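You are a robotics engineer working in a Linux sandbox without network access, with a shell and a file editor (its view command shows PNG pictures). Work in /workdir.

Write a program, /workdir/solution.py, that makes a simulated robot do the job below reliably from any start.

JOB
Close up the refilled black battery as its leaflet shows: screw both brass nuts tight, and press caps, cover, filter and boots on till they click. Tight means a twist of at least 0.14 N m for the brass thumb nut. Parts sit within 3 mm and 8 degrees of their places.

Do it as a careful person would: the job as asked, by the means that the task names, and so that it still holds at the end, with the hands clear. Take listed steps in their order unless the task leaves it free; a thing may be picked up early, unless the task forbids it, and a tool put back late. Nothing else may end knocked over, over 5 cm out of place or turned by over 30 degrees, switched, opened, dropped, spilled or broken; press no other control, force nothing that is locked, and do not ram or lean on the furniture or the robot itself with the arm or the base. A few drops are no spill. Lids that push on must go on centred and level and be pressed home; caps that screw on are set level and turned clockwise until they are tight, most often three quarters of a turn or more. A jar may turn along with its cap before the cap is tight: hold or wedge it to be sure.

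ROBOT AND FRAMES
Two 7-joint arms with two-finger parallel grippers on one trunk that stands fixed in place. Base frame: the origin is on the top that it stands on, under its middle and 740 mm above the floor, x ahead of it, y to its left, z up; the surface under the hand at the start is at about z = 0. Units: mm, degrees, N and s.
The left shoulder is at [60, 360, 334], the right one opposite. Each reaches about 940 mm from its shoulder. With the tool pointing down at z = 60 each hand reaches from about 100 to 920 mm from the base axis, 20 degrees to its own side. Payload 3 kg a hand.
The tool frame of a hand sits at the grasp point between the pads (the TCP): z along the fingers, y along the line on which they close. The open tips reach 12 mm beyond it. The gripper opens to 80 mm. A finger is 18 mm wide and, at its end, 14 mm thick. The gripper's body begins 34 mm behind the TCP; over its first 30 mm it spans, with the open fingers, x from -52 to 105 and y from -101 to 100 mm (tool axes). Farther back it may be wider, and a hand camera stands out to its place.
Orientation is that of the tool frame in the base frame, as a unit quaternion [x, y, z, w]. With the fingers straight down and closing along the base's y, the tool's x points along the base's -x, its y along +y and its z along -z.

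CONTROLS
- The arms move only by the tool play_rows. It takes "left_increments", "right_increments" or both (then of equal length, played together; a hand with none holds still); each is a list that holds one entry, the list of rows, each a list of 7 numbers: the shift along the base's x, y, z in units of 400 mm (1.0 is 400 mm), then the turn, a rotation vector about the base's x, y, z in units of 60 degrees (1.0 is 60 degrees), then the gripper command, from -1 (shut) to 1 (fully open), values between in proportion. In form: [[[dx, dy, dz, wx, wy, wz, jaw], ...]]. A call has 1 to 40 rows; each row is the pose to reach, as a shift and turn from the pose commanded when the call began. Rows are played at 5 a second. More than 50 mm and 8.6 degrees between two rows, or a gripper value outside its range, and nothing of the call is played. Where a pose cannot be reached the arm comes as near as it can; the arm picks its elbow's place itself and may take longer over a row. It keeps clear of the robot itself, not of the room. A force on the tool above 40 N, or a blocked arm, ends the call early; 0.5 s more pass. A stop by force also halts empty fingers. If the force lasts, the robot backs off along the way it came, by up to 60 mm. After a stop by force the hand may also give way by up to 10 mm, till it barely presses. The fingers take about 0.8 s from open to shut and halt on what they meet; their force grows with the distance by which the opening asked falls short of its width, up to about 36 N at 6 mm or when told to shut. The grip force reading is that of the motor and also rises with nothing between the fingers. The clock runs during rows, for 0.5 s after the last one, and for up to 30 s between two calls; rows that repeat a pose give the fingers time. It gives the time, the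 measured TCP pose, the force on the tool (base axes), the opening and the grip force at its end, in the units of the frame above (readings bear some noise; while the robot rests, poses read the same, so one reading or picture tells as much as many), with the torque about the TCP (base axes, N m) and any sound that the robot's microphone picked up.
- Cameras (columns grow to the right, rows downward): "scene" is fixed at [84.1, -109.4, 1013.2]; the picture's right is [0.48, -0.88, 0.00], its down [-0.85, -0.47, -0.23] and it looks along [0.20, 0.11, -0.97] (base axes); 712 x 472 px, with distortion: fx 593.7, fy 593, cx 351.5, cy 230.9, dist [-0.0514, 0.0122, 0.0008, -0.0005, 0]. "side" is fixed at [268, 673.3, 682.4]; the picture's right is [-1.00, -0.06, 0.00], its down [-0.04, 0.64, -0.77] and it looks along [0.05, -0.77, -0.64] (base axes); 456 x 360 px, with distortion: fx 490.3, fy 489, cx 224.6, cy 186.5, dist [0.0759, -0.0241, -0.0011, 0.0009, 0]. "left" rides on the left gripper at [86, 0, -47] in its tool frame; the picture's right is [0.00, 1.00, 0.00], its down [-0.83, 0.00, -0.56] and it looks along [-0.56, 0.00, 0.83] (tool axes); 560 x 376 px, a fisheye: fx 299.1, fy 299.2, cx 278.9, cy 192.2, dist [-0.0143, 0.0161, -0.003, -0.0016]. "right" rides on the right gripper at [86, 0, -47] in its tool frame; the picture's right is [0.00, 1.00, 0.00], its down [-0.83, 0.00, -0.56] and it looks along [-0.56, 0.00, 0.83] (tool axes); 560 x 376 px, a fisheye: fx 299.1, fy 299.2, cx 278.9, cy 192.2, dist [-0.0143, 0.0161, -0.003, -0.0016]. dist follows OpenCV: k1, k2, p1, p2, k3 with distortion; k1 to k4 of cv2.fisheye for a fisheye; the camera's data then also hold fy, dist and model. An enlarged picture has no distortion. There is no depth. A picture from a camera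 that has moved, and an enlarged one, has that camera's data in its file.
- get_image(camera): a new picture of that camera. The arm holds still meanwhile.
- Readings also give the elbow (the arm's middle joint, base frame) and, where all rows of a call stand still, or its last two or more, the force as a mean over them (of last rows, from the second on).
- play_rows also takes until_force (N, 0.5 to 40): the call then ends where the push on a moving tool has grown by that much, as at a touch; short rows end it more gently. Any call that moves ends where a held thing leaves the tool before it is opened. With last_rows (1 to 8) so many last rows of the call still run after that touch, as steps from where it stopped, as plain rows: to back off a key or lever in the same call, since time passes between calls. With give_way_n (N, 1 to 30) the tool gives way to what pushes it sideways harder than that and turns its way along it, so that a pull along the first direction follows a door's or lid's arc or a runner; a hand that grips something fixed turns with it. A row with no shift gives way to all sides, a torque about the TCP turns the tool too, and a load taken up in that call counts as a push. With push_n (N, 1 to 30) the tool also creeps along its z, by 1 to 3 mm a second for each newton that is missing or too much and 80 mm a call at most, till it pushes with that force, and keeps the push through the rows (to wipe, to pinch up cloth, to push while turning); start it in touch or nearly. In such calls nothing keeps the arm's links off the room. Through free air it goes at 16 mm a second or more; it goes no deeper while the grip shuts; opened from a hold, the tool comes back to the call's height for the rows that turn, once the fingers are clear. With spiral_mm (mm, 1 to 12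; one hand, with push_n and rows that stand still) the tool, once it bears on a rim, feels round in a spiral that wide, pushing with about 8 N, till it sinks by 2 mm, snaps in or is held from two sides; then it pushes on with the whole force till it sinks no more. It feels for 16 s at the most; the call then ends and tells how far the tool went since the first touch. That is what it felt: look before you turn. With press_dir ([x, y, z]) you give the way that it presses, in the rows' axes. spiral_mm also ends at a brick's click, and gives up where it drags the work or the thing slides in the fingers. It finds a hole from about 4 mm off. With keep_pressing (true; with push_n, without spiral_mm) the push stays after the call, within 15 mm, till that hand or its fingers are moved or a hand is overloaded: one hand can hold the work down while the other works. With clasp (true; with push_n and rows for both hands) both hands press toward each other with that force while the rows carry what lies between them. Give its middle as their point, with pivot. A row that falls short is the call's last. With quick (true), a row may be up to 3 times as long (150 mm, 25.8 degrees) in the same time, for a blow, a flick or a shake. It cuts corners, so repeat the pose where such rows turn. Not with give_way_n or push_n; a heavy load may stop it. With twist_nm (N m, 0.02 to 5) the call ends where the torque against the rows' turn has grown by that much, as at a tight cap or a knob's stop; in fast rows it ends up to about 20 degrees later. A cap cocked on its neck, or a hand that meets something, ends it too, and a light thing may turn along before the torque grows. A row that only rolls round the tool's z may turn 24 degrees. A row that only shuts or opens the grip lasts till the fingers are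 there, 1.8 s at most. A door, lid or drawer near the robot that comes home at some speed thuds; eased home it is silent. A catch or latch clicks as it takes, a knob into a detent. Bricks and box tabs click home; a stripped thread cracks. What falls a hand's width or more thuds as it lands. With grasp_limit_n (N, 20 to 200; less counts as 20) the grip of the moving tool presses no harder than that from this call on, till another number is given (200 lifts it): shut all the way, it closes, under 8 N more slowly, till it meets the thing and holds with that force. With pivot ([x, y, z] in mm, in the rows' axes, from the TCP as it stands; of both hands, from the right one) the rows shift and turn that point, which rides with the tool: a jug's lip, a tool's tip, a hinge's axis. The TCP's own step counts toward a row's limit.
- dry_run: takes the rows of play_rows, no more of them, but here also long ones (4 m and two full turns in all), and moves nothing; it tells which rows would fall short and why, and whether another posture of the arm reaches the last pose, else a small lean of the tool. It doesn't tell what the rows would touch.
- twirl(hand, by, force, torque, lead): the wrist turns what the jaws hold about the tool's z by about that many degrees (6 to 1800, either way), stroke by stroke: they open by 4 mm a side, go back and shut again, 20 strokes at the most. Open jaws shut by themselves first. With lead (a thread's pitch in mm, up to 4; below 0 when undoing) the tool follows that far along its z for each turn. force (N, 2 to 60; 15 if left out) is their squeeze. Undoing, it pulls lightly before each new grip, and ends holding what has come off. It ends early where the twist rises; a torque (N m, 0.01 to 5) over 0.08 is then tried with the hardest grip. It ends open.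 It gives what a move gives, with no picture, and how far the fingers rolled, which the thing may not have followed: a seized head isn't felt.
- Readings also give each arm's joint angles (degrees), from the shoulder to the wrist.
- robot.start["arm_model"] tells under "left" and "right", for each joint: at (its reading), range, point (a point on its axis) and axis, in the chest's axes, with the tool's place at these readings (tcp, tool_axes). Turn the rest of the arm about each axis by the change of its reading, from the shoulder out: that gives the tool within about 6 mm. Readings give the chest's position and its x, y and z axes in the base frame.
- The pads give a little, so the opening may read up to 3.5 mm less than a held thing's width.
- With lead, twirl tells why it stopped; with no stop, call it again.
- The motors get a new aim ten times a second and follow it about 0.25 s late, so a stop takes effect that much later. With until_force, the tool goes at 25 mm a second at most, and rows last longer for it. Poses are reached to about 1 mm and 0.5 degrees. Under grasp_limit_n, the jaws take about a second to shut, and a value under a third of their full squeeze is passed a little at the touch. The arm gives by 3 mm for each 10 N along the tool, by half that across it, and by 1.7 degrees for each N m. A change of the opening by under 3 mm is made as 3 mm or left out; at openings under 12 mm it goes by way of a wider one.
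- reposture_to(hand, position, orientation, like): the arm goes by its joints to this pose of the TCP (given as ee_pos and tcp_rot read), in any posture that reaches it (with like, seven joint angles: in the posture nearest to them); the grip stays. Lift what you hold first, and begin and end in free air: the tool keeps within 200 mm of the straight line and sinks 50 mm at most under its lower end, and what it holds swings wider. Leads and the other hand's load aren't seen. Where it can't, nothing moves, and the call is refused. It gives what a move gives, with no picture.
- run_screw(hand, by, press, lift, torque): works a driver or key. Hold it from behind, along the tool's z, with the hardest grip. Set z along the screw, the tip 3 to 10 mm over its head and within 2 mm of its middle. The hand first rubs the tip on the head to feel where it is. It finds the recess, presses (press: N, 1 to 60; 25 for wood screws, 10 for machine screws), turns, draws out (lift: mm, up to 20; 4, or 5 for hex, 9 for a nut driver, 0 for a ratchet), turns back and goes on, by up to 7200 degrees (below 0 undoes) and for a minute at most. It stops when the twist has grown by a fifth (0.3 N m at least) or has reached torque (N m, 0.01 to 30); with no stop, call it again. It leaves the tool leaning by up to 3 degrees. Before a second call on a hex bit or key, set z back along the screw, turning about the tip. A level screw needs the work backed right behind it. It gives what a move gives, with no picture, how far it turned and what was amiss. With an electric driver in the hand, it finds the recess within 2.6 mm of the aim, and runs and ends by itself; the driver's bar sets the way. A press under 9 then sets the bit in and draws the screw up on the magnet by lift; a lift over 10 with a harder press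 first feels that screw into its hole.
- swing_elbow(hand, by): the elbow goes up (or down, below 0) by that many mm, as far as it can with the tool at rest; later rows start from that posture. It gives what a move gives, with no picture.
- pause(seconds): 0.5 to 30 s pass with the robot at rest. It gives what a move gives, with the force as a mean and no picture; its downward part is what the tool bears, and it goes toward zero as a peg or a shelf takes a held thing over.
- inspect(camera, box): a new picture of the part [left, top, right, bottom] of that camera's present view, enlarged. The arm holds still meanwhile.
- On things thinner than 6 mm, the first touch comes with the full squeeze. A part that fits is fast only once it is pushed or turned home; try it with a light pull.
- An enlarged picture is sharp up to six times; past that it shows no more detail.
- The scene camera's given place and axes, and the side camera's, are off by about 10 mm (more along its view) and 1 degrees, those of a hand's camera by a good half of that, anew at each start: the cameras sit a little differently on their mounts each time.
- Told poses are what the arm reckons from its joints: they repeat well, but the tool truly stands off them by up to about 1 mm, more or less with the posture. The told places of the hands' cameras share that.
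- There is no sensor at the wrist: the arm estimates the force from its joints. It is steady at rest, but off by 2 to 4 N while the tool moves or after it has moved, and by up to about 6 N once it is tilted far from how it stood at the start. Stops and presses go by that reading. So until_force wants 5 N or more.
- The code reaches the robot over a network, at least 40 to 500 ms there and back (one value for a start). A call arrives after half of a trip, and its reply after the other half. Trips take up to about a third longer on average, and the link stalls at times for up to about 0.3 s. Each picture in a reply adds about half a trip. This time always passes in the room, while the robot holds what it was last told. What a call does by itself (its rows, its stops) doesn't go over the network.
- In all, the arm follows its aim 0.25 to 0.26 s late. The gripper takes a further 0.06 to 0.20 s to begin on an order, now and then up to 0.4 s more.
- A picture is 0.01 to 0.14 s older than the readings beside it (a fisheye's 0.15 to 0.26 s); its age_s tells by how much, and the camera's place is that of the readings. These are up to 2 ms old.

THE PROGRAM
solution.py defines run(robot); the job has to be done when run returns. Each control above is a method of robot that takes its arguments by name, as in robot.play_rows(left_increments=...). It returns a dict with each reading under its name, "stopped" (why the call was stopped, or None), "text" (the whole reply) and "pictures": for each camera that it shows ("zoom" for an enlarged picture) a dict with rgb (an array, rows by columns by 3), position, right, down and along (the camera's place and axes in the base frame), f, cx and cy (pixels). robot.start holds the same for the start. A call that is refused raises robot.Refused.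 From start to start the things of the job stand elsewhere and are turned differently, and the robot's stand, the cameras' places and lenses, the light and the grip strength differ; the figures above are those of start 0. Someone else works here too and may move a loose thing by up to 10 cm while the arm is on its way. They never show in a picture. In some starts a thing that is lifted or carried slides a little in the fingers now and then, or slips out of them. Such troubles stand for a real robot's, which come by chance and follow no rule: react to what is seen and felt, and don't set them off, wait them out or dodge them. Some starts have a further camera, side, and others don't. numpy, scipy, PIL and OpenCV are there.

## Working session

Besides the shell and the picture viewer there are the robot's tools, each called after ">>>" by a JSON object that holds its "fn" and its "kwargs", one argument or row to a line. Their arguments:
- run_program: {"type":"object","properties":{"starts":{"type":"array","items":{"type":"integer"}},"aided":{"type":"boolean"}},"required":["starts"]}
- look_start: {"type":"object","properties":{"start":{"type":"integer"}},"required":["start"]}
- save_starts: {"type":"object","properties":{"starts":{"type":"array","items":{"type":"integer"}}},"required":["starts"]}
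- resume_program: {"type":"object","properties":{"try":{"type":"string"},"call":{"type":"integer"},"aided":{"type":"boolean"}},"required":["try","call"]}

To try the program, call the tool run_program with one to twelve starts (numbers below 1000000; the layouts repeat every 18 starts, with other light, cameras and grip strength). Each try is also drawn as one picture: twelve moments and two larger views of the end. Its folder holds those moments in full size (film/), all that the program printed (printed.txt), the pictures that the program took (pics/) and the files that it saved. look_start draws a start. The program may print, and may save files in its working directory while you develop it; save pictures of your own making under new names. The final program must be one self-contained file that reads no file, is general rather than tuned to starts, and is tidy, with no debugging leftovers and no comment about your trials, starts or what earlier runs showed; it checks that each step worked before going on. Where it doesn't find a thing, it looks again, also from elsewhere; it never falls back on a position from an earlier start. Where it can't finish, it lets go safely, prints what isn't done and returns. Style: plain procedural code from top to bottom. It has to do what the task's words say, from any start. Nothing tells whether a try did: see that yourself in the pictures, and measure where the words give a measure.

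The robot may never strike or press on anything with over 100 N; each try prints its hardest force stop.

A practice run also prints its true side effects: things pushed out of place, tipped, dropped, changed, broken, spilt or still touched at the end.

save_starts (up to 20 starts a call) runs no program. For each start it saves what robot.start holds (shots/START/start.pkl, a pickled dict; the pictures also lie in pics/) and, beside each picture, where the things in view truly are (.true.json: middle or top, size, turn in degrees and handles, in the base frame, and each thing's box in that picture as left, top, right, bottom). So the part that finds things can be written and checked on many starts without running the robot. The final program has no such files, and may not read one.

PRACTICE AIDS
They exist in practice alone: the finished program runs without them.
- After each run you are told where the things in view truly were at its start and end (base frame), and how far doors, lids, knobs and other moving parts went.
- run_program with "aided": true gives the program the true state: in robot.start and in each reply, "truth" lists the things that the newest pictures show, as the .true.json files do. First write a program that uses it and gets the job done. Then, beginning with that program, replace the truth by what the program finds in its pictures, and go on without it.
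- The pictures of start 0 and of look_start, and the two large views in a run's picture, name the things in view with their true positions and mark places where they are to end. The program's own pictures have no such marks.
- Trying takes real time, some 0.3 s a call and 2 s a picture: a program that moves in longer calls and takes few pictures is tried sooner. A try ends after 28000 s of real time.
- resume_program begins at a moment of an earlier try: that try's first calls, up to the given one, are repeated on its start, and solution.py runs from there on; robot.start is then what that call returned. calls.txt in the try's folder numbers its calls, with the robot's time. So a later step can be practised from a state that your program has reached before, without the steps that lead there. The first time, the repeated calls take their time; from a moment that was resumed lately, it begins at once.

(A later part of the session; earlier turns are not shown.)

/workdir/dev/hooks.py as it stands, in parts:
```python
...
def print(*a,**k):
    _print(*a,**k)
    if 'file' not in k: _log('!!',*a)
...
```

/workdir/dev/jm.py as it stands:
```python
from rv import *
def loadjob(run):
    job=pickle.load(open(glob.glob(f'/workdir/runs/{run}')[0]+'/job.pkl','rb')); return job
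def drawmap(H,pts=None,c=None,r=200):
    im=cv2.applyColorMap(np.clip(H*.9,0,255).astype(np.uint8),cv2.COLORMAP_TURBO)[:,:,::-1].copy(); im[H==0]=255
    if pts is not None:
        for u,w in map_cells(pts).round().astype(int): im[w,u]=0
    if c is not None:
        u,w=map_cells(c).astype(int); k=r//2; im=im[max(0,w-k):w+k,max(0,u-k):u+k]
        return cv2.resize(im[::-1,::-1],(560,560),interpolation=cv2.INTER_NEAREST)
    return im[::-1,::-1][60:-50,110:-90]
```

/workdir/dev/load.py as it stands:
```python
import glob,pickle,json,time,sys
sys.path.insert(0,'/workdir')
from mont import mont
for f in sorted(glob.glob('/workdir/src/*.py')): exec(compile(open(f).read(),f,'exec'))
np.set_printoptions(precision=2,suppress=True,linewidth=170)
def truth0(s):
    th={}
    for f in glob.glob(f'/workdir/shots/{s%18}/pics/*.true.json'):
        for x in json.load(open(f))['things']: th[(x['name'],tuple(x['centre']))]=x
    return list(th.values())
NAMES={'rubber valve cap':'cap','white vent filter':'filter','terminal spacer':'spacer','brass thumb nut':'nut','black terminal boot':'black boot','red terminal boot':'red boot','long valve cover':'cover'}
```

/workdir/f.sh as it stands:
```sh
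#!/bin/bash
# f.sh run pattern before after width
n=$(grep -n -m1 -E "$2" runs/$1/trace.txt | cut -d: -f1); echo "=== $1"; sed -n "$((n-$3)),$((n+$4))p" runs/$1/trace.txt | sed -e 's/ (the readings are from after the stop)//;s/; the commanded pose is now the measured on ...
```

View /workdir/runs/037_start114/film.png

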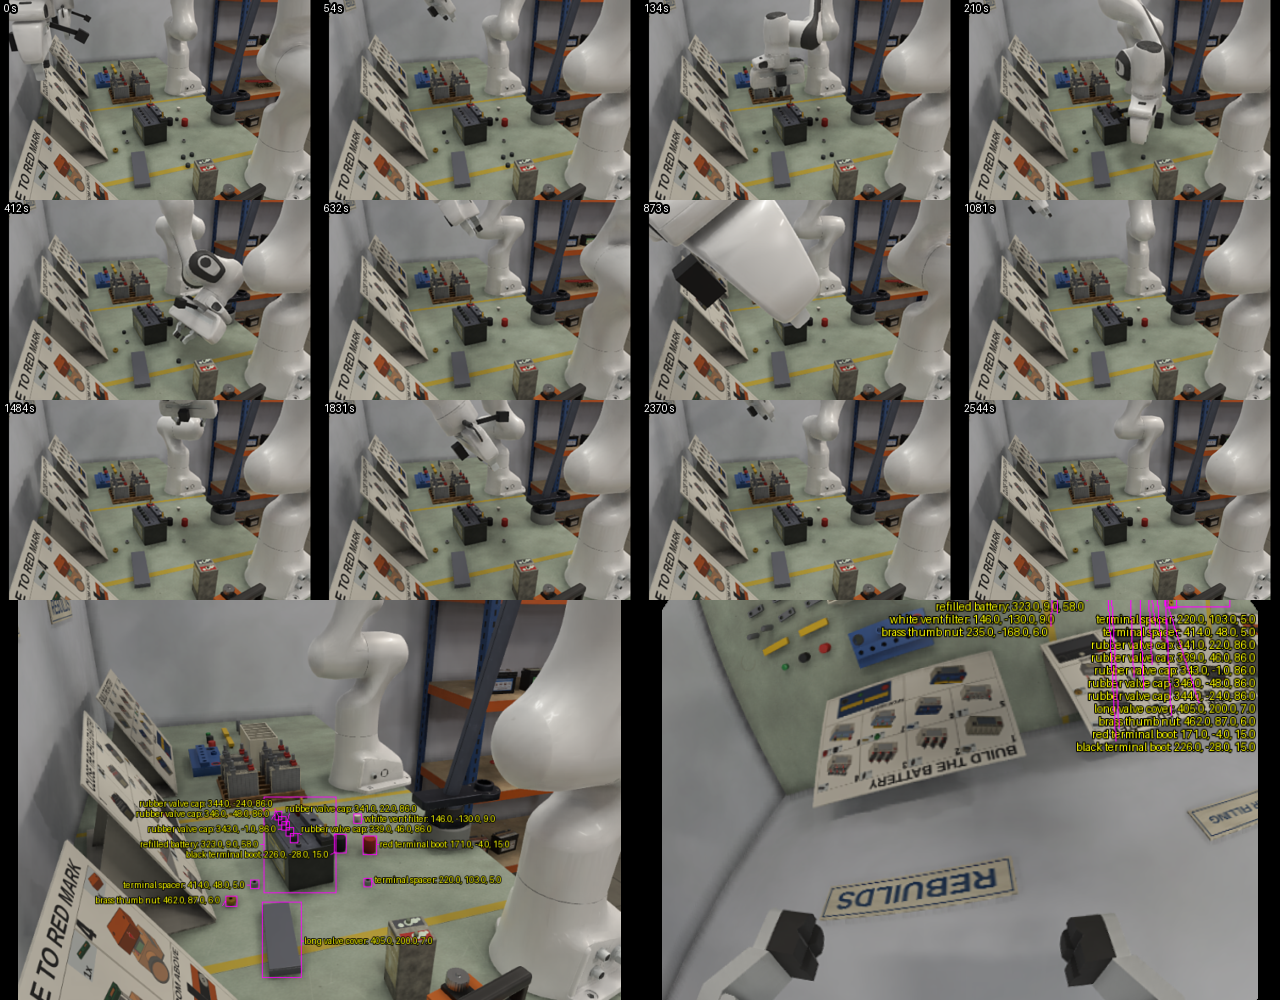

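```bash
cd /workdir && cat > dev/u7.py <<'E'
import glob,re,sys,collections
import numpy as np
tot=0
for f in sorted(sum((glob.glob(f'/workdir/runs/{p}*/trace.txt') for p in sys.argv[1:]),[])):
    L=open(f).read().split('\n'); things=[]; out=[]; tot+=1
    pos=None;who=None;lift=None
    for i,l in enumerate(L):
        if l.startswith('  things'): things=eval(l[9:])
        m=re.match(r'(\d+) ([\d.]+) (\S*) (\S*) ([lr]) \[([^\]]*)\]',l)
        if m and not m[3].startswith('grips_'):
            pos=eval(m[6]); who=m[3]
        if 'slipped out' in l:
            kind=l.split('the ')[1].split(' slipped')[0]
            far=None
            for k in L[i:]:
                if k.startswith('  sight '+kind):
                    at=np.array(k[k.index('[')+1:k.index(']')].split(),float)
                    if all(np.hypot(*(at-t[1:]))>5 for t in things if t[0]==kind):
                        far=at; things.append((kind,*at)); break
            out.append(f"{kind}@{pos[2]:.0f}{'P' if 'put_down' in who else ''}>{'?' if far is None else int(np.hypot(*(far-pos[:2])))}")
    if out: print(f.split('/')[-2],'OK ' if 'closed up' in '\n'.join(L[-4:]) else 'BAD',' '.join(out))
print(tot)
E
python3 dev/u7.py 02 03
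```

```text
021_start19 BAD cap@84>102
021_start20 BAD cap@148>241
021_start31 BAD cap@163>?
021_start33 OK  nut@349>40
021_start35 OK  nut@84>143
024_start21 OK  cap@68>31
024_start26 BAD cap@52P>3 cap@249>376 cap@54P>120
024_start44 OK  cover@161P>3
027_start31 OK  cap@56>136 nut@173>8
027_start42 BAD cap@116P>?
028_start42 OK  cap@85>42 cap@204P>402 black boot@66>0
028_start50 OK  nut@153>52 nut@162>25
028_start51 OK  cap@54>10
030_start57 OK  red boot@68>118
030_start58 OK  cover@72P>7
031_start66 OK  cap@54>0
031_start69 OK  cap@136>238 spacer@77>36
031_start71 OK  black boot@66>?
031_start73 OK  red boot@66>?
031_start76 BAD cap@54>?
031_start80 OK  cap@110>23
035_start100 OK  cap@54>67 cap@54>9 cap@50P>17 cap@55>34 red boot@110P>61
035_start105 OK  filter@91>74
035_start107 OK  cap@54>13
035_start76 OK  cap@54>? red boot@66>31 red boot@56>249
037_start106 BAD cap@157>?
037_start109 OK  red boot@66>59
037_start111 OK  black boot@66>24
037_start114 BAD cap@85>20 cap@162>154 cap@116P>51 cap@178P>?
037_start126 OK  cap@96P>23 nut@54>34 black boot@67>106
102
```

```bash
cd /workdir && cat src/30_room.py src/50_look.py
```

```text
# ---------------------------------------------------------------- room for the hand
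# A stance is the tool's x, y, z, its heading and its tilt about the line on which the fingers close.
# At heading 0 and tilt 0 the fingers point down and the camera is on the robot's side of them.

MAP_CORNER, MAP_CELLS, CELL = np.array([-240.0, -800.0]), (520, 860), 2.0
UNSEEN = 280.0  # the height taken for whatever was never seen to be free
HALO = (96, 66)  # half length and width of the ground that the battery hides or shades
MARGINS = {18: 0.0, 10: 1.0, 5: 3.0, 2: 9.0}  # clearance: what it costs to have no more than that

# The trunk and the arms' feet as upright blocks: x, y, half length, half width (0 if round), top.
MAST = (-30, 0, 20, 8, 600)
ROBOT = [(0, 0, 50, 0, 45), (-25, 0, 50, 24, 118), MAST] + [
    block for y in (360, -360) for block in ((55, y, 90, 0, 135), (-15, y, 75, 94, 70), (60, y, 76, 0, 600))]

# Points in the tool frame (the knuckle first), and how far the robot keeps each from the arms' first axes.
BULK = np.array([(0, 0, -207, 152), (0, 0, -70, 152), (0, 70, -70, 132), (0, -70, -70, 132), (88, 0, -66, 121)], float)


def attitude(stance):
    return turn("z", stance[3]) @ turn("y", 180 + stance[4])


def shoulder(hand):
    return np.array([60.0, 360.0 * HANDS[hand], 334.0])


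def bearing(hand, place):
    return float(np.degrees(np.arctan2(place[1] - shoulder(hand)[1], place[0] - shoulder(hand)[0])))


def wrist_heading(hand, place, heading):
    """The same heading, counted in the turn that the last joint can reach."""
    middle = bearing(hand, place) - 45 * HANDS[hand]
    return middle + wrap(heading - middle)


def wrist(hand, stance):
    axis = attitude(stance)[:, 2]
    knuckle = stance[:3] - 207 * axis
    inward = shoulder(hand) + 300 * UP - knuckle
    return knuckle + 88 * unit(inward - (inward @ axis) * axis)


def strain(hand, stance):
    """How awkward a stance is for the arm: about 0 if easy, over 25 if out of reach."""
    points = BULK[:, :3] @ attitude(stance).T + stance[:3]
    gap = np.min(np.hypot(points[:, 0] - shoulder("left")[0], np.abs(points[:, 1]) - shoulder("left")[1]) - BULK[:, 3])
    near, far = apart(points[0], shoulder(hand)), np.linalg.norm(wrist(hand, stance) - shoulder(hand))
    twist = abs(stance[3] - bearing(hand, stance) + 45 * HANDS[hand])
    toward_mast = max(0, apart(stance, MAST) - apart(points[0], MAST)) * (apart(points[0], MAST) < 200)
    return (np.interp(near, (235, 262, 360), (30, 6, 0)) + np.interp(far, (620, 700, 725), (0, 6, 30))
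            + np.interp(gap, (-25, -2, 0, 25), (30, 8, 3, 0)) + twist / 150 + max(0, twist - 125) / 8
            + min(toward_mast / 15, 6))


def box_points(xs, ys, zs, step=6.0):
    points = lattice(*(np.linspace(low, high, int(np.ceil((high - low) / step)) + 1) for low, high in (xs, ys, zs)))
    return points[np.any((points == points.min(0)) | (points == points.max(0)), 1)]


def body_points():
    """Points on the gripper's body, its camera and the last link, in the tool frame."""
    camera = box_points((-13, 13), (-22, 22), (-13, 13)) @ turn("y", -34).T + [88, 0, -66]
    strut = box_points((-32, 32), (-6, 6), (-6, 6)) @ turn("y", -20).T + [55, 0, -83]
    link = [ring_edges(0, 0, z, 46, 28)[:, :3] for z in range(-290, -100, 12)]
    return np.vstack([box_points((-24, 26), (-102, 102), (-106, -34), 7), box_points((-52, -28), (-18, 18), (-84, -45)),
                      box_points((-32, 32), (-102, 102), (-152, -106), 12), camera, strut, *link])


BODY = body_points()
WRIST = 72 * unit(box_points((-1, 1), (-1, 1), (-1, 1), 0.4))


def finger_points(opening):
    one = np.vstack([box_points((-9, 9), (0, 14.3), (-6, TIP), 3.6), box_points((-11, 11), (8, 27), (-34, -16))])
    one = one + [0, opening / 2, 0]
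    return np.vstack([one, one * [1, -1, 1]])


def hand_points(hand, stance, fingers):
    return np.vstack([np.vstack([fingers, BODY]) @ attitude(stance).T + stance[:3], WRIST + wrist(hand, stance)])


def map_cells(points):
    return (np.asarray(points, float)[..., 1::-1] - MAP_CORNER[::-1]) / CELL


def footprint(at, heading, length, width):
    """The map's cells under a block, or under a disc if its width is 0."""
    outline = (np.array([(-1, -1, 0), (1, -1, 0), (1, 1, 0), (-1, 1, 0)]) * [length, width, 0] if width
               else ring_edges(0, 0, 0, length, 16)[:, :3])
    cells = map_cells(outline @ turn("z", heading).T + [at[0], at[1], 0])
    return cv2.fillConvexPoly(np.zeros(MAP_CELLS, np.uint8), np.rint(16 * cells).astype(np.int32), 1, shift=4) > 0


def thing_block(thing):
    """Half length, half width (0 if round) and height of a thing as it rests."""
    if thing["kind"] == "cover":
        return COVER
    radius, height = ROUND.get(thing["kind"]) or (thing["size"] / 2, min(thing["size"], 30))
    return (height / 2, radius, 2 * radius) if thing.get("lean") == 90 else (radius, 0, height)


def plain_bench(view):
    """The bench's pixels, without the mottled things that merely have its colour."""
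    light, green, warm = np.moveaxis(against_bench(view), -1, 0)
    grain = np.abs(light - cv2.GaussianBlur(light, (0, 0), 2.5))
    smooth = grain < max(0.028, 5 * np.median(grain))
    lines = ndimage.binary_dilation((green > 0.07) & (warm > 0.3), iterations=4)
    plain = large_patches(cv2.erode((bench_mask(view) & (smooth | lines)).astype(np.uint8), disc(6)) > 0, 600)
    if view.get("model") == "fisheye":
        plain &= light > -0.42
    return (cv2.dilate(plain.astype(np.uint8), disc(9)) > 0) & ndimage.binary_erosion(bench_mask(view))


def carve(job, view):
    """Space through which the bench is seen in two pictures is free."""
    bench = plain_bench(view)
    kept = []
    for points in np.array_split(job["unseen"], 1 + len(job["unseen"]) // 50000):
        pixels = project(view, points[:, :3])
        points[:, 3] += inside(view, pixels) & sample(bench, pixels)
        kept.append(points[points[:, 3] < 2])
    job["unseen"], job["fixed"] = np.vstack(kept), None
    pixels = project(view, job["ground"])
    light, green, warm = sample(against_bench(view), pixels).T
    job["paper"] += np.where((light > -0.35) & (green < -0.036) & (np.abs(warm) < 0.25), 1, -0.5) * inside(view, pixels)


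def run_sums(values, mask):
    """For each cell, the sum of the values along x for as long as the mask has lasted."""
    total = np.cumsum(values, 0)
    return total - np.maximum.accumulate(total * ~mask, 0)


def leaflet_heights(taken, white):
    """Leaflets are wide white sheets at the back that lean away from the robot. Gives 0 where there is none."""
    taken = ndimage.binary_closing(taken, np.ones((5, 1)), border_value=1)
    depth, rest = (2 * CELL * run_sums(taken[::way], taken[::way])[::way] for way in (1, -1))
    front = (depth + rest > 130) & (depth < 70) & ~np.logical_and.accumulate(taken, 0)
    whiteness = ndimage.uniform_filter(np.where(white, 1.0, -1.0) * front, (35, 50))
    front &= ndimage.maximum_filter(whiteness, (1, 50)) > 0.08
    hem = taken & (depth <= 16)
    ends = hem & ndimage.maximum_filter(white, (5, 3)) & ndimage.maximum_filter(front & hem, (7, 51))
    sheets = run_sums(ndimage.binary_propagation(front, mask=front | ends), taken) > 0
    return np.minimum(UNSEEN, 2.0 * ndimage.maximum_filter(depth * sheets, (1, 7))) * sheets


def fixed_heights(job):
    """The height of what stands on the bench, from the space not seen to be free."""
    if job["fixed"] is None:
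        solid = np.zeros((MAP_CELLS[0] // 2, MAP_CELLS[1] // 2, int(UNSEEN / 10) + 1), bool)
        solid[tuple(((job["unseen"][:, :3] - [*MAP_CORNER, 0]) // [2 * CELL, 2 * CELL, 10]).astype(int).T)] = True
        heights = 10.0 * np.argmin(solid, 2)
        heights *= large_patches(heights > 0, 12)
        leaflets = leaflet_heights(heights > 0, job["paper"].reshape(heights.shape) > 0)
        heights = np.where(leaflets > 0, leaflets, ndimage.maximum_filter(heights * (leaflets == 0), 3))
        job["fixed"] = np.kron(heights, np.ones((2, 2))).astype(np.float32)
    return job["fixed"]


def height_map(job, without=()):
    """Heights of everything on the bench except the given things."""
    heights = fixed_heights(job).copy()
    pose = job["battery"]
    blocks = [(thing["at"], thing.get("heading", 0), *thing_block(thing), not any(thing is other for other in without))
              for thing in job["things"]]
    blocks += [((x, y), 0, *size, True) for x, y, *size in ROBOT]
    if pose is not None:
        job["explained"] |= footprint(pose, pose[3], *HALO)
        blocks += [(on_battery(pose, (x, y, 0)), pose[3], *size, True) for x, y, *size in battery_blocks(job["fitted"])]
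    for thing in job["things"]:
        length, width, _ = thing_block(thing)
        if thing["kind"]:
            job["explained"] |= footprint(thing["at"], thing.get("heading", 0), length + 13, width and width + 13)
    heights[job["explained"]] = 0
    for at, heading, length, width, top, counted in blocks:
        if counted:
            heights = np.maximum(heights, footprint(at, heading, length - 0.5, width and width - 0.5) * np.float32(top))
    return heights


def padded(heights, margin):
    grown = cv2.dilate(heights, disc(margin / CELL))
    return grown + (grown > 0) * np.float32(margin / 2)


def padded_maps(heights):
    return {margin: padded(heights, margin) for margin in MARGINS}


def overlap(heights, points):
    """How far the points would have to rise to be clear."""
    return float(np.max(sample(heights, map_cells(points)) - points[:, 2]))


def in_sight(heights, stance, point):
    """Whether a point is in the view of the hand's camera, with nothing between them."""
    across, _, along = (np.array(point) - stance[:3]) @ attitude(stance) - CAMERA
    return (abs(np.degrees(np.arctan2(-across, along)) - CAMERA_LEAN) < 28
            and overlap(heights, np.linspace(point, stance[:3] + attitude(stance) @ (CAMERA + 8 * UP), 30)[5:]) <= 0)


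def crowding(maps, hand, stance, fingers):
    """The cost of the hand's clearance in a stance; infinite if it has none."""
    points = hand_points(hand, stance, fingers)
    if points[len(fingers):, 2].min() < 2.5:
        return np.inf
    return next((cost for margin, cost in MARGINS.items() if overlap(maps[margin], points) <= 0), np.inf)


# ---------------------------------------------------------------- looking

def look(job, hand, box=None):
    """A picture from a hand's camera: all of its view, or the given box enlarged.

    The camera's place is counted from its usual seat on the hand, wherever the robot reckons it to be.
    """
    if box is None:
        picture = command(job, "get_image", camera=hand)["pictures"][hand]
    else:
        picture = command(job, "inspect", camera=hand, box=[int(value) for value in box])["pictures"]["zoom"]
    position, rotation = tool_pose(job, hand)
    job["seats"][hand].append((picture["position"] - position) @ rotation)
    usual = picture["position"] + rotation @ (CAMERA - np.median(job["seats"][hand], 0))
    return mounted({**picture, "position": usual}, job["mount"].get(hand, np.zeros(6)))


def look_at(job, hand, point, radius):
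    """An enlarged picture of what lies within a radius of a point."""
    lens = from_tool(mounted(job["lens"][hand], job["mount"].get(hand, np.zeros(6))))
    position, rotation = tool_pose(job, hand)
    local = (np.asarray(point, float) - position) @ rotation
    size = np.array(lens["rgb"].shape[1::-1])
    half = min(lens["f"] * np.arctan2(radius, np.linalg.norm(local - lens["eye"])), 0.42 * size[1])
    middle = np.clip(project(lens, local), half, size - half)
    return look(job, hand, [*(middle - half), *(middle + half)])


def calibrate(job, hand):
    """Learn how the hand's camera sits on its mount."""
    set_jaw(job, hand, 80)
    position, rotation = tool_pose(job, hand)
    close_ups = [look_at(job, hand, position + rotation @ (4, 48 * side, 0), 28) for side in (-1, 1)]
    mount, score = fit_mount(look(job, hand), close_ups)
    if score > 0.7:
        job["mount"][hand] = mount


def note_battery(job, view):
    """Update the battery's pose if this picture shows it."""
    known = [job["battery"]] if job["battery"] is not None else []
    for guess in itertools.chain(known, battery_guesses(view)):
        edges = open_battery_edges(view, guess, job["fitted"])
        pixels = project(view, on_battery(guess, edges[:, :3]))
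        edges = edges[inside(view, pixels, 8) & ~sample(hand_shadow(job, view), pixels)]
        if len(edges) >= 50:
            pose, score = fit_battery(view, guess, edges)
            if score > 0.55 and abs(pose[2]) < 8:
                job["battery"] = pose
                return True
    return False


def hand_shadow(job, view):
    """The pixels that the fingers and what they hold may hide."""
    shadow = np.zeros(view["rgb"].shape[:2], np.uint8)
    if job["held"]:
        length, width, height = thing_block(job["held"])
        width = width or length
        part = box_points((-length - 3, length + 3), (-width - 1, width + 1), (-height, 1), 200) + job["held"]["foot"]
        for points in (part, finger_points(2 * width + 3)):
            cv2.fillConvexPoly(shadow, cv2.convexHull(project(from_tool(view), points).astype(np.int32)), 1)
    return shadow > 0


def still_needed(job, kind):
    return sum(step[0] == kind for step in STEPS if step not in job["fitted"])


def missing_kinds(job, things):
    return [kind for kind in ROUND if sum(thing["kind"] == kind for thing in things) < still_needed(job, kind)]


def examine(job, hand, found, kinds):
    """Take a close look at a thing that has newly come to rest: which of these kinds is it, and how does it lie?"""
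    poses = [pose for kind in kinds for pose in all_poses(kind, found["at"])]
    if not poses:
        return found
    view = look_at(job, hand, [*found["at"], 8], 45)
    before = [thing for thing in job["things"] if thing["kind"] in ROUND and apart(thing["at"], found["at"]) < 25]
    best = best_pose(view, poses, resting(before[0])[1] if before else UP)
    around = project(view, ring_edges(*best["at"], 6, ROUND[best["kind"]][0] + ROUND[best["kind"]][1] / 2, 24)[:, :3])
    free = sample(bench_mask(view), around).mean()
    return best if best["score"] > 0.5 and best["score"] + free / 2 > 0.95 else found


def find_strays(job, view):
    """Small things that touch larger ones in the picture: what is left of the patches without all known things."""
    heights, (rows, columns) = padded(height_map(job), 3), np.nonzero(~bench_mask(view))
    mask = ~bench_mask(view)
    for z in range(0, 130, 5):
        mask[rows, columns] &= sample(heights, map_cells(on_level(view, np.stack([columns, rows], 1), z))) <= z
    mask = cv2.morphologyEx(mask.astype(np.uint8), cv2.MORPH_OPEN, disc(2.5 * view["f"] / view["eye"][2]))
    return [{"kind": None, "at": middle} for middle, _, _ in blobs(view, mask)]


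def note_things(job, hand, view):
    """Update the list of loose things from a picture taken from above."""
    def gone(thing):
        pixels = project(view, ring_edges(*thing["at"], 6, 4.5, 8)[:, :3])
        return inside(view, pixels, 8).all() and sample(bench_mask(view), pixels).mean() > 0.7

    things = [thing for thing in job["things"] if not gone(thing)]
    for found in find_round_parts(view) + find_cover(view):
        same = [thing for thing in things
                if apart(thing["at"], found["at"]) < 12 or thing["kind"] == found["kind"] == "cover"]
        others = [thing for thing in things if not any(thing is other for other in same)]
        if job["middle"] is not None and found["kind"] != "cover":
            if any(thing["score"] > 0 and (thing["kind"] == found["kind"] or thing.get("lean"))
                   and apart(thing["at"], found["at"]) < 5 for thing in same):
                continue
            others = [thing for thing in others if thing["score"] > 0 or apart(thing["at"], found["at"]) > 25]
            found = examine(job, hand, found, missing_kinds(job, others) or {found["kind"]} - {None})
        found["score"] -= 0.3 * apart(found["at"], view["eye"]) / view["eye"][2]
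        if all(thing["round"] < job["round"] or thing["score"] < found["score"] for thing in same):
            things = others + [{**found, "round": job["round"]}]
    job["things"] = things
    for stray in find_strays(job, view) if job["middle"] is not None and missing_kinds(job, things) else ():
        found = examine(job, hand, stray, missing_kinds(job, things))
        if found["kind"] and all(apart(thing["at"], found["at"]) > 10 for thing in things):
            things.append({**found, "round": job["round"]})


def look_down(job, place, height=480.0, hands=tuple(HANDS), towards=None):
    """Look at the bench from above a place, straight down or towards another, and note what is there."""
    options = []
    for hand, swing, tilt in itertools.product(hands, (0, -40, 40, -80, 80), (34, 15, 50, 65)):
        stance = np.array([0, 0, 0, 0.6 * bearing(hand, place) + swing, tilt], float)
        stance[:3] = [place[0], place[1], 0] - attitude(stance) @ (CAMERA + turn("y", -CAMERA_LEAN) @ (0, 0, height))
        stance[:3] = min(stance[0], 520), np.clip(stance[1], -560, 680), max(stance[2], UNSEEN + 50)
        options.append((strain(hand, stance) + abs(tilt - 34) / 6 + abs(swing) / 40, hand, [stance]))
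    chosen = go_first_reachable(job, options, 8)
    if chosen:
        hand = chosen[1]
        if hand not in job["mount"]:
            calibrate(job, hand)
        if job["jaw"][hand] < 80 and not job["held"]:
            set_jaw(job, hand, 80)
        if hand in job["mount"]:
            view = look_at(job, hand, [*(place if towards is None else towards)[:2], 0], 0.4 * height)
            carve(job, look(job, hand))
            carve(job, view)
            note_battery(job, view)
            note_things(job, hand, view)


def look_again(job, place):
    job["round"] += 1
    look_down(job, place, 420)


def study(job, thing):
    """Look round a thing from all sides, to learn how much room there is. Gives False if that was done before."""
    if any(apart(place, thing["at"]) < 60 for place in job["studied"]):
        return False
    job["studied"].append(thing["at"])
    for offset in ((-210, 0), (-110, 0), (0, -130), (0, 0), (0, 130), (110, 0)):
        look_down(job, thing["at"] + offset, 400, towards=thing["at"])
    return True


def survey(job):
    """Look over the whole work place, each hand on its own side."""
    job["round"] += 1
    for hand in sorted(HANDS, key=lambda hand: hand not in job["out"]):
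        for x, y in ((280, 290), (440, 300), (440, 70), (270, 60), (115, -125)):
            look_down(job, (x, y * HANDS[hand]), hands=[hand])


def loose(job, kind):
    """The parts of a kind that lie among this job's things, or have rolled to where the bench was bare before."""
    def distance(thing):
        return apart(thing["at"], job["middle"])

    def rolled(thing):
        return "lean" in thing and not sample(fixed_heights(job), map_cells(thing["at"]))

    ours = [thing for thing in job["things"] if thing["kind"] == kind and (distance(thing) < 470 or rolled(thing))]
    return sorted(ours, key=distance)[:still_needed(job, kind)]


def search(job, found):
    """Look from one place after another until found() holds: near the last trouble, then everywhere."""
    job["round"] += 1
    places = lattice((110, 280, 440), (-480, -300, -100, 100, 300, 520))
    start = job["middle"] if job["lost near"] is None else job["lost near"]
    for place in [start] + sorted(places, key=lambda place: apart(place, start)):
        if found():
            break
        look_down(job, place)
    return found()
```

```bash
cd /workdir && ./f.sh 037_start115 'no way out' 40 0 260 | awk 'NR<=16 || NR%3==0'
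```

```text
=== 037_start115
199 285.9 press_on_top  r [195.1,-4.1,127.5] F [0.1,-1.5,-1.8] w 22.9 0.0  
200 287.1 press_on_top  r [195.2,-4.1,127.4] F [0.1,-1.7,-1.8] w 0.0 27.9  
201 289.4 press_on_top  r [193.7,-2.9,107.9] F [-0.4,-2.0,0.5] w 0.0 27.7  
202 291.9 press_on_top  r [194.3,-3.0,104.5] F [1.2,-1.6,3.2] w 0.0 28.0  stopped in row 9: TOUCH
203 294.4 press<press_on_top  r [194.4,-2.5,103.2] F [0.1,-4.0,5.2] w 0.0 28.2  heard: snap | stopped in row 9: TOUCH
205 295.8 press_on_top  r [194.7,-2.4,126.8] F [0.5,-1.2,-1.6] w 0.0 27.9  
207 297.2   r [194.9,-2.7,150.3] F [-0.9,-1.5,-0.5] w 0.0 27.9  
== STEP cap True 5
209 301.5 travel  r [219.3,268.9,136.4] F [-0.1,-1.8,-0.5] w 0.0 27.7  
  chose (5.2,'right',[220.0,269.0,15.0,102.0,0.0],[41,39,39,103,-31,49,-8])
210 303.0 pick_up  r [219.4,268.9,136.4] F [0.0,-1.8,-0.3] w 22.9 0.0  
211 305.9 lower<pick_up  r [219.5,268.8,94.1] F [0.4,-1.5,-1.1] w 22.9 0.1  
212 307.7 lower<pick_up  r [219.6,269.0,84.4] F [-0.2,-2.1,0.4] w 22.9 0.0  
  sight cap [220.1 270.9] 0.93
214 311.7 lower<pick_up  r [219.6,270.6,23.3] F [1.6,-2.7,1.4] w 22.9 0.1  
  sight cap [219.9 271. ] 0.89
219   dry r  (row 3: meet the other arm; short by 19.0 mm and 0.0 degrees; OTHERPOSTURE)
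222   dry r  (row 3: meet the other arm; short by 19.0 mm and 0.0 degrees; OTHERPOSTURE)
225   dry r  (row 3: meet the other arm; short by 19.0 mm and 0.0 degrees; OTHERPOSTURE)
228   dry r  (row 3: meet the other arm; short by 19.0 mm and 0.0 degrees; OTHERPOSTURE)
231   dry r  (row 3: meet the other arm; short by 19.0 mm and 0.0 degrees; OTHERPOSTURE)
234   dry r  (row 3: meet the other arm; short by 19.0 mm and 0.0 degrees; NOPOSTURE; it does with the 
237   dry r  (row 3: meet the other arm; short by 19.0 mm and 0.0 degrees; OTHERPOSTURE)
!! cap: the arm finds no way out
```

```bash
cd /workdir && cat src/70_fit.py | sed -n 1,125p
```

```text
# ---------------------------------------------------------------- fitting a part

# A part is going on once it is this deep past the level at which it enters, and on once it is this near to home.
ENTERED = {"cap": 2.0, "cover": -1.0, "filter": 0.9, "spacer": 2.0, "nut": 2.0, "black boot": 2.0, "red boot": 2.0}
SHORT_OF_HOME = {"cap": 4.5, "cover": 4.0, "filter": 6.5, "spacer": 6.0, "nut": 9.5, "black boot": 4.5, "red boot": 4.5}
NUDGES = ((0, 0), (0, 0), (1.3, 0), (-1.3, 0), (0, 1.1), (0, -1.1), (2.6, 0), (-2.6, 0))
PRESSES = ((30, 30), (24, 34), (34, 34))  # the force aimed at and that to stop at: a brief, a lasting and a hard one
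NUT_TURNS = 6.6  # the thread takes six
NUT_TWIST = 0.28  # N m, with room for what the arm's reckoning is off by


def seat_point(job, step, level):
    return on_battery(job["battery"], (*step[1], level))


def foot_level(job):
    """The height of the held part's foot in the battery's frame."""
    position, rotation = tool_pose(job, job["held"]["hand"])
    return (position + rotation @ job["held"]["foot"])[2] - job["battery"][2]


def seat_options(job, step, held):
    """Ways to hold a part on its place that leave the fingers room: cost, hand, the stances above and at it."""
    kind, _, home, mouth = step
    hand, maps = held["hand"], padded_maps(height_map(job))
    seat = seat_point(job, step, home + 1.5)
    fingers = np.zeros((0, 3)) if kind in ("cap", "cover") else finger_points(open_width(kind))
    options = []
    for turned in (0, 180) if kind == "cover" else range(0, 360, 10):
        stance = holding_stance(held, seat, wrist_heading(hand, seat, job["battery"][3] + turned))
        cost = strain(hand, stance) + apart(stance[:3] + attitude(stance) @ CAMERA, job["battery"]) / 80
        if kind == "cap":
            cost += abs(wrap(turned, 180)) / 5 if abs(wrap(turned, 180)) <= 20 else np.inf
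        cost += 0.2 * crowding(maps, hand, raised(stance, 2), fingers)
        options.append((cost, hand, [raised(stance, max(mouth + 35, 140) - home), stance]))
    return options


def seat_grips(job, step):
    """The hands that can best bring a part to its place, and their tilt: none, unless an arm's foot is in the way."""
    costs = {}
    for hand, tilt in itertools.product(HANDS, (0, -20, 36)):
        stance = grip_stance(hand, {"kind": step[0]}, (0, 0), 0, tilt)
        options = seat_options(job, step, {"hand": hand, "foot": -stance[:3] @ attitude(stance), "release": tilt})
        costs[hand, tilt] = (min(50, *(option[0] for option in options)) + abs(tilt) / 4
                             + 3 * (hand not in fitters(job)) + 20 * job["unfit"].count((hand, tilt)))
    best = min(costs, key=costs.get)
    return [hand for hand in HANDS if costs[hand, best[1]] < costs[best] + 3], best[1]


def go_over_seat(job, step, held):
    heading = stance_of(job, held["hand"])[3]
    if not go_first_reachable(job, [(cost + abs(stances[0][3] - heading) / 180, hand, stances)
                                    for cost, hand, stances in seat_options(job, step, held)]):
        job["unfit"].append((held["hand"], held["release"]))
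        raise Setback(f"the {step[0]}'s place is out of this hand's reach")


def sight_battery(job, hand, step):
    """Measure the battery's pose from close by. Gives False if it had to be sought from afar."""
    here, middle = stance_of(job, hand), on_battery(job["battery"], (step[1][0] / 2, step[1][1] / 2, 90))
    for aside in (-45, 45) if step[0] == "cover" else (0, -45, 45):  # what the hand holds may hide the lid
        if aside:
            go_any_way(job, hand, [here + [*(turn("z", job["battery"][3]) @ (0, aside, 15)), 0, 0]])
        if note_battery(job, look_at(job, hand, middle, 100)):
            return True
    last, job["battery"] = job["battery"], None
    job["lost near"] = last[:2]
    rise(job, hand, UNSEEN)
    if not search(job, lambda: job["battery"] is not None):
        job["battery"] = last
        raise Setback("the battery is not to be seen")
    return False


def bring_in(job, step, nudge):
    """Lower the held part onto its place, with the aim nudged along the tool's x and y. Gives True if it went on."""
    held, (kind, _, home, mouth) = job["held"], step
    hand = held["hand"]
    go_over_seat(job, step, held)
    before = job["battery"]
    if not sight_battery(job, hand, step) or apart(before, job["battery"]) > 10:
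        return False
    heading = stance_of(job, hand)[3]
    if kind == "cover":
        heading += wrap(job["battery"][3] - heading, 180)

    def aim(level):
        stance = holding_stance(held, seat_point(job, step, level) + turn("z", heading) @ (*nudge, 0), heading)
        return [at_level(stance, max(stance[2], job["battery"][2] + RIBS + 1.3 + below_tcp(stance[4])))]

    clear = 100 if kind == "cover" else mouth + 3
    follow(job, hand, aim(foot_level(job)))
    follow(job, hand, aim(clear + 14), 5.0, until_force=9)
    measure_hold(job)
    follow(job, hand, aim(clear + 9) + aim(clear), 3.0, until_force=9)
    follow(job, hand, aim(max(mouth - 5, home)), 1.2, until_force=13)
    if foot_level(job) < mouth - ENTERED[kind]:
        follow(job, hand, aim(home), 2.0, until_force=12 if kind == "filter" else 7)
        if foot_level(job) < home + SHORT_OF_HOME[kind]:
            return True
    follow(job, hand, aim(clear + 14), 6.0)
    return False


def press(job, hand, depth, force, limit):
    """From a touch, push down slowly with about this force, on a part that has this far to go."""
    here = stance_of(job, hand)
    follow(job, hand, [np.r_[job["aim"][hand][:2], here[2] - depth - force / 3, here[3:]]], 0.7,
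           until_force=limit - np.clip(job["now"][hand + "_ft_force"][2], 1, 20))


def press_on_top(job, hand, step, along, forces):
    """Press on a part that sits on its place, with the tips of the shut fingers."""
    kind, (x, y), home, _ = step
    top = on_battery(job["battery"], (x + along, y, home + thing_block({"kind": kind})[2]))
    tilt = job["set on"]["release"]
    stance = holding_stance({"foot": (-9.3 * np.sign(tilt), 0, TIP), "release": tilt}, top, stance_of(job, hand)[3])
    rise(job, hand, stance[2] + 25)
    set_jaw(job, hand, 0)
    follow(job, hand, [raised(stance, 25), raised(stance, SHORT_OF_HOME[kind] + 1)], 4.0, until_force=9)
    follow(job, hand, [stance], 0.5, until_force=6)
    press(job, hand, stance_of(job, hand)[2] - stance[2], *forces)
```

```bash
cd /workdir && sed -n 126,245p src/70_fit.py; grep -n -E '^(21[6-9]|22[0-9]|23[0-9]|24[0-9]) ' runs/037_start115/trace.txt | cut -d: -f2- | sed -e 's/the arm would //;s/another posture of the arm reaches the last pose/OTHER/' | cut -c1-160 | awk 'NR<=6||NR%4==0' | head -14
```

```text
    rise(job, hand, stance[2] + 25)


def free_turn(job, hand, stance, way):
    """How far the hand can turn one way about its upright axis."""
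    maps, fingers = padded_maps(fixed_heights(job) * ~job["explained"]), finger_points(open_width("nut"))

    def possible(angle):
        joint = job["now"][hand + "_joint angles"][6] + HANDS[hand] * angle
        return -195 < joint < 105 and crowding(maps, hand, stance + [0, 0, 0, angle, 0], fingers) < 5

    turns = list(itertools.takewhile(possible, way * np.arange(10, 241, 10)))
    while turns and not in_reach(job, hand, [stance + [0, 0, 0, angle, 0] for angle in turns]):
        turns = turns[:-2]
    return turns[-1] if turns else 0


def roll(job, hand, angle, sink, step, **options):
    """Turn the hand about its upright axis, and lower it meanwhile. Gives True if the twist asked for stopped it."""
    count = int(np.ceil(abs(angle) / step)) + 1
    rows = [[0, 0, -sink * share / 400, 0, 0, angle * share / 60, job["jaw"][hand] / 40 - 1]
            for share in np.minimum(np.arange(1, count + 2) / count, 1).tolist()]
    stopped = play(job, hand, rows, **options)["stopped"]
    if stopped and "limit" in stopped:
        raise Setback(stopped)
    return bool(stopped and options)


def stroke(job, hand, start, angle, squeeze, **options):
    """Grip the nut, turn it clockwise and let go."""
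    roll(job, hand, start[3] - stance_of(job, hand)[3], job["aim"][hand][2] - start[2], 22)
    if np.linalg.norm(stance_of(job, hand) - start) > 1.2:
        follow(job, hand, [start])
    gripped = set_jaw(job, hand, 0, grasp_limit_n=squeeze) > 15
    stopped = gripped and roll(job, hand, -angle, angle / 240, angle / 14, **options)
    set_jaw(job, hand, open_width("nut"), grasp_limit_n=200)
    if not gripped:
        raise Setback("the fingers did not close on the nut")
    return stopped


def screw_tight(job, hand, step, turns):
    """Run the nut down with a light grip, then turn on with the hardest till the fingers slip, and try the twist."""
    centre = np.r_[seat_point(job, step, step[2] + 3.0 + TIP), stance_of(job, hand)[3], 0]
    follow(job, hand, [at_level(centre, stance_of(job, hand)[2]), centre], 2.0, until_force=9)
    back, forth = free_turn(job, hand, centre, 1), free_turn(job, hand, centre, -1)
    angle = min(back - forth, 240)
    if angle < 40:
        raise Setback("the hand has no room to turn the nut")
    start = centre + [0, 0, 0, np.clip(angle / 2, angle + forth, back), 0]
    for _ in range(int(np.ceil(turns * 360 / angle))):
        stroke(job, hand, start, angle, 20)
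    start = centre + [0, 0, 0, np.clip(20, 40 + forth, back), 0]
    for _ in range(3):
        stroke(job, hand, start, 30, 200)
    if not any(stroke(job, hand, start, 40, 200, twist_nm=NUT_TWIST) for _ in range(5)):
        raise Setback("the nut is not tight")


def seen_above_home(job, hand, step):
    """See that the part is on its place, if need be from other sides. Gives its height above home."""
    kind, _, home, _ = step
    length, _, height = thing_block({"kind": kind})
    rise(job, hand, home + height + 45)
    for swing in (0, 20, -40):
        if swing:
            follow(job, hand, way_to(job, hand, stance_of(job, hand) + [0, 0, 12, swing, 0]))
            note_battery(job, look_at(job, hand, on_battery(job["battery"], (0, 0, 90)), 110))
        foot = seat_point(job, step, home)
        view = look_at(job, hand, foot + height / 2 * UP, length + 25)
        edges = (cover_edges(view, foot, turn("z", job["battery"][3])) if kind == "cover"
                 else part_edges(view, kind, foot))
        shift, score = fit_along(view, edges, np.array([tool_pose(job, hand)[1][:, 1], UP]), (2.0, 9.0))
        if score > 0.45 and shift[2] > -3:
            return shift[2]
    job["set on"], job["lost near"] = None, foot[:2]
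    raise Setback(f"the {kind} is not on its place")


def set_on(job, step, clicks):
    """Fetch the step's part and leave it on its place. The cover and the boots are pressed as they are held."""
    kind = step[0]
    fetch(job, kind, *seat_grips(job, step))
    if not any(bring_in(job, step, nudge) for nudge in NUDGES):
        raise Setback(f"the {kind} does not go onto its place")
    job["set on"] = held = job["held"]
    if kind in ("cover", "black boot", "red boot"):
        set_jaw(job, held["hand"], 0, grasp_limit_n=20 if kind == "cover" else 200)  # a light grip softens the snap
        for force in (16, 23, 30):
            if job["clicks"] < clicks:
                press(job, held["hand"], 1.5, force, force)
    let_go(job, 47.5 if kind == "cover" else None)


def fit_part(job, step, clicks):
    """Set the part on, unless it is there already, and make it fast: so many clicks must have been heard by then."""
    kind, turns = step[0], NUT_TURNS
    if job["set on"]:
        hand = job["set on"]["hand"]
        go_over_seat(job, step, job["set on"])
        if not sight_battery(job, hand, step):
            go_over_seat(job, step, job["set on"])
        set_jaw(job, hand, open_width(kind))
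        turns = seen_above_home(job, hand, step) + 1
    else:
        set_on(job, step, clicks)
        hand = job["set on"]["hand"]
    if kind == "nut":
        screw_tight(job, hand, step, turns)
    for forces, along in itertools.product(PRESSES, (0, -45, 45) if kind == "cover" else (0, -1.2, 1.2)):
        if job["clicks"] < clicks:
            press_on_top(job, hand, step, along, forces)
    if job["clicks"] < clicks:
        raise Setback(f"the {kind} has not clicked")
    if kind in BORE and seen_above_home(job, hand, step) > (2.5 if kind == "nut" else SHORT_OF_HOME[kind]):
        raise Setback(f"the {kind} is not down")
    rise(job, hand, 150)
217 314.9 close_jaw<pick_up  r [220.3, 271.1, 14.5] F [0.9, -1.4, -1.2] Tz 0.19 w 12.8 2.8  
218 316.6 pick_up<fetch  r [220.5, 271.1, 54.4] F [1.0, -0.3, -0.4] Tz 0.04 w 12.8 3.0  
219   dry r  row 3 (row 3: meet the other arm; short by 19.0 mm and 0.0 degrees; OTHER)
220   dry r  row 3 (row 3: meet the other arm; short by 19.0 mm and 0.0 degrees; OTHER)
221   dry r  row 3 (row 3: meet the other arm; short by 19.0 mm and 0.0 degrees; OTHER)
222   dry r  row 3 (row 3: meet the other arm; short by 19.0 mm and 0.0 degrees; OTHER)
224   dry r  row 3 (row 3: meet the other arm; short by 19.0 mm and 0.0 degrees; OTHER)
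228   dry r  row 3 (row 3: meet the other arm; short by 19.0 mm and 0.0 degrees; OTHER)
232   dry r  row 3, 4, 5, 6, 7, 8, 9, 10 (row 3: meet the other arm; short by 19.0 mm and 0.0 degrees; no clear posture reaches the last pose from here; it does
236   dry r  row 3 (row 3: meet the other arm; short by 19.0 mm and 0.0 degrees; OTHER)
240   dry r  row 2, 3 (row 2: meet the other arm; short by 10.0 mm and 0.0 degrees; no clear posture reaches the last pose from here; it does with the tool turn
245   dry r  row 1 (row 1: meet the other arm; short by 11.0 mm and 0.0 degrees; OTHER)
249   dry r  row 1 (row 1: meet the other arm; short by 11.0 mm and 0.0 degrees; OTHER)
```

```bash
cd /workdir && ./f.sh 037_start106 'slipped out' 3 0 170; grep -n '^!!' runs/037_start106/trace.txt | cut -c1-70 | head -9; ./f.sh 037_start106 'met something' 9 0 190; grep -E 'chose \(.*\[(5|6|7)[0-9]\.0, -?[0-9]+\.0, [0-9][0-9]\.0' runs/037_start106/trace.txt | cut -c1-70
```

```text
=== 037_start106
135 185.8 pick_up  l [180.2,-96.5,54.3] F [0.1,0.2,2.0] w 12.9 2.3  
137 187.8 travel<go_over_seat  l [239.0,-87.6,156.6] F [-0.7,1.1,2.3] w 12.1 0.0  heard: thud | stopped in row 8: the held thing left the tool
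138 189.0 grips_something<check_hold  l [238.9,-87.5,156.3] F [-1.0,1.1,2.8] w 12.1 0.2  
!! cap: the cap slipped out of the fingers
112:!! cap: the cap slipped out of the fingers
256:!! cap: the cap is no longer where it was seen
342:!! cap: no cap is to be seen
427:!! cap: no cap is to be seen
560:!! cap: no cap is to be seen
645:!! cap: no cap is to be seen
731:!! cap: no cap is to be seen
779:!! cap: the hand met something on its way down
797:!! cap: the hand met something on its way down
=== 037_start106
1129 1738.6 go_any_way<lead_out  l [439.6,400.4,400.7] F [1.3,-1.1,2.4] w 79.6 0.0  
1130 1741.7 take_posture<park reposture_to l [505.5,480.4,706.4] F [0.2,2.1,2.2] w 79.6 0.3  
1131 1744.8 take_posture<limber reposture_to r [440.3,-399.6,399.6] F [0.3,0.1,-0.4] w 80.0 0.1  
1133 1749.7 travel<move_part  r [349.3,-67.9,244.2] F [-1.6,0.8,-1.0] w 80.0 0.0  
1134 1754.1 travel<move_part  r [263.6,245.0,159.8] F [-2.2,0.2,0.8] w 80.0 0.1  
1135 1755.4 travel<move_part  r [258.6,264.0,151.5] F [-2.1,1.1,1.4] w 80.0 0.1  
  chose (20.5,'right',[259.0,264.0,19.0,231.0,54.0],[44,30,30,118,-127,31,-49])
1136 1757.0 pick_up<move_part  r [258.6,264.0,151.5] F [-2.1,1.1,1.4] w 22.6 0.0  
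1137 1759.6 lower<pick_up  r [258.9,264.7,114.1] F [-2.0,-0.1,2.2] w 22.6 0.0  stopped in row 10: TOUCH
!! cap: the hand met something on its way down
  chose (16.6, 'left', [65.0, -16.0, 19.0, -12.0, 54.0], [30, 24, 40, 
```

```bash
cd /workdir && cat dev/rv.py dev/x10.py dev/t3.py
```

```text
from load import *
def views(run):
    V=pickle.load(open(glob.glob(f'/workdir/runs/{run}')[0]+'/views.pkl','rb'))
    for v in V: v['rgb']=cv2.imdecode(v.pop('png'),1)
    return V
def draw(v,edges,im=None,c=(0,255,0)):
    im=v['rgb'].copy() if im is None else im
    for p in project(v,edges[:,:3]): cv2.circle(im,tuple((p*16).round().astype(int).tolist()),20,c,-1,cv2.LINE_AA,4)
    return im
def bright(im,g=.6): return (255*(im/255.)**g).astype(np.uint8)
if __name__=='__main__':
    V=[v for v in views(sys.argv[1]) if any(w in v['who'] for w in sys.argv[2].split(','))]
    a,b=(int(sys.argv[3]),int(sys.argv[4])) if len(sys.argv)>3 else (0,10**6)
    V=[v for v in V if a<=v['n']<=b][:24]
    print([(v['n'],v['who'].split('<')[0]) for v in V])
    n=len(V); cols=3 if n<=6 else 4 if n<=12 else 6
    mont('pics/m.png',[cv2.putText(bright(v['rgb'],.75),str(v['n']),(5,25),0,.8,(255,255,0),2) for v in V],cols,{3:.9,4:.7,6:.52}[cols])


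def run(robot):
    import pickle
    job = new_job(robot)
    old = pickle.load(open('/workdir/runs/035_start76/job.pkl', 'rb'))
    for k in ('mount', 'battery', 'unseen', 'paper', 'fixed', 'explained', 'middle'):
        job[k] = old[k]
    hand = 'right'
    job['out'] = {hand}
    job['jaw'][hand] = 0.0
    job['battery'] = np.array([260.94, -30.06, -0.57, 259.15])
    job['set on'] = {'release': 0}
    def tell():
        rise(job, hand, 150)
        set_jaw(job, hand, 60)
        look_at(job, hand, seat_point(job, STEPS[3], 86), 30)
        look(job, hand)
        _log([t for t in robot.truth if 'cap' in t['name'] and t['centre'][2] > 50 and t['centre'][1]<-5])
    tell()
    press_on_top(job, hand, STEPS[3], 0, 30)
    tell()
    set_jaw(job, hand, 0)
    here = stance_of(job, hand)
    follow(job, hand, [at_level(here, 107)], 4)
    follow(job, hand, [at_level(here, 96.5)], 0.7)
    stand(job, hand, 8)
    follow(job, hand, [at_level(here, 110)], 2)
    follow(job, hand, [at_level(here, 102)], 0.4, until_force=6)
    tell()
    for along in (-4, 4):
        press_on_top(job, hand, STEPS[3], along, 30)
    tell()
from jm import *
ims=[]
for a in sys.argv[1:]:
    run,kind=a.split(':'); job=loadjob(run); T=loose(job,kind)
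    print(run,[(t['kind'],t['at'].round().tolist(),t.get('lean'),round(t.get('heading',0))) for t in T],fitters(job))
    t=T[0]; o=sorted(ways_to_take(job,[t]),key=lambda o:o[0]); print(len(o),[(round(c,1),h[0],s[1][3:].round().tolist()) for c,h,s,_ in o[:8]])
    H=height_map(job,[t]); c=map_cells(t['at']).astype(int); r=130
    H=np.pad(H,r)[c[1]:c[1]+2*r,c[0]:c[0]+2*r]
    im=cv2.applyColorMap(np.clip(H*1.2,0,255).astype(np.uint8),cv2.COLORMAP_TURBO)[...,::-1].copy(); cv2.circle(im,(r,r),4,(255,255,255),1)
    ims.append(np.ascontiguousarray(im[::-1,::-1]))
mont('/workdir/pics/m.png',ims,len(ims),1.0)
```

```bash
cd /workdir && sed -n 112,260p runs/037_start106/trace.txt | grep -E '^(!!|==|  sight)|pick_up|move_part' | sed -e 's/, /,/g' -e 's/Tz [-0-9.]* //' | cut -c1-120 | tail -12; grep -E '^!!|chose \([0-9.]*, .[a-z]*., \[[-0-9.]*, [-0-9.]*, [12][0-9]\.0' runs/037_start106/trace.txt | cut -c1-62 | tail -16;  python3 dev/rv.py 037_start106 sight,examine 138 420
```

```text
  sight cap [178.3 141.1] 0.91
220 314.1 lower<pick_up  r [178.0,140.9,23.6] F [-0.7,0.3,0.7] w 23.0 0.0  
221 315.9 lower<pick_up  r [178.1,141.1,14.6] F [-0.7,-0.2,0.0] w 23.0 0.1  
  sight cap [178.4 140.9] 0.86
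223 317.2 close_jaw<pick_up  r [178.1,141.1,14.7] F [-0.5,-0.3,-0.2] w 12.9 2.0  
224 318.2 close_jaw<pick_up  r [178.1,141.1,14.7] F [-0.6,-0.4,-0.3] w 18.7 0.1  
225 319.5 close_jaw<pick_up  r [178.1,141.2,14.8] F [-0.6,-0.3,-0.2] w 8.6 19.8  stopped in row 2 (right hand): the held
226 321.1 pick_up<fetch  r [177.9,141.1,54.6] F [-0.7,0.2,0.4] w 12.5 2.2  
== STEP cap True 5
291 403.3 travel<move_part  l [64.9,-16.3,88.5] F [-1.6,0.4,1.1] w 80.0 0.1  
292 404.9 pick_up<move_part  l [64.8,-16.3,88.5] F [-1.6,0.5,1.0] w 22.6 0.0  
!! cap: the cap is no longer where it was seen
!! cap: the hand met something on its way down
  chose (22.9, 'right', [272.0, 258.0, 16.0, 51.0, -26.0], [32
!! cap: the hand met something on its way down
  chose (20.5, 'right', [259.0, 264.0, 19.0, 231.0, 54.0], [44
!! cap: the hand met something on its way down
  chose (22.9, 'right', [272.0, 258.0, 16.0, 51.0, -26.0], [32
!! cap: the hand met something on its way down
  chose (26.7, 'right', [270.0, 257.0, 19.0, 230.0, 54.0], [42
!! cap: the hand met something on its way down
  chose (26.7, 'right', [270.0, 257.0, 19.0, 230.0, 54.0], [42
!! cap: the hand met something on its way down
  chose (26.6, 'right', [259.0, 266.0, 19.0, 230.0, 54.0], [44
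!! cap: the hand met something on its way down
  chose (26.7, 'right', [270.0, 257.0, 19.0, 230.0, 54.0], [42
!! cap: the hand met something on its way down
!! Not done: cap, cover, filter, spacer, spacer, nut, nut, bla
[(149, 'sight'), (152, 'sight'), (161, 'sight_battery'), (187, 'sight'), (190, 'sight'), (198, 'sight_battery'), (219, 'sight'), (222, 'sight'), (230, 'sight_battery'), (253, 'examine'), (293, 'sight'), (369, 'examine'), (390, 'examine'), (399, 'examine'), (400, 'examine'), (413, 'examine')]
```

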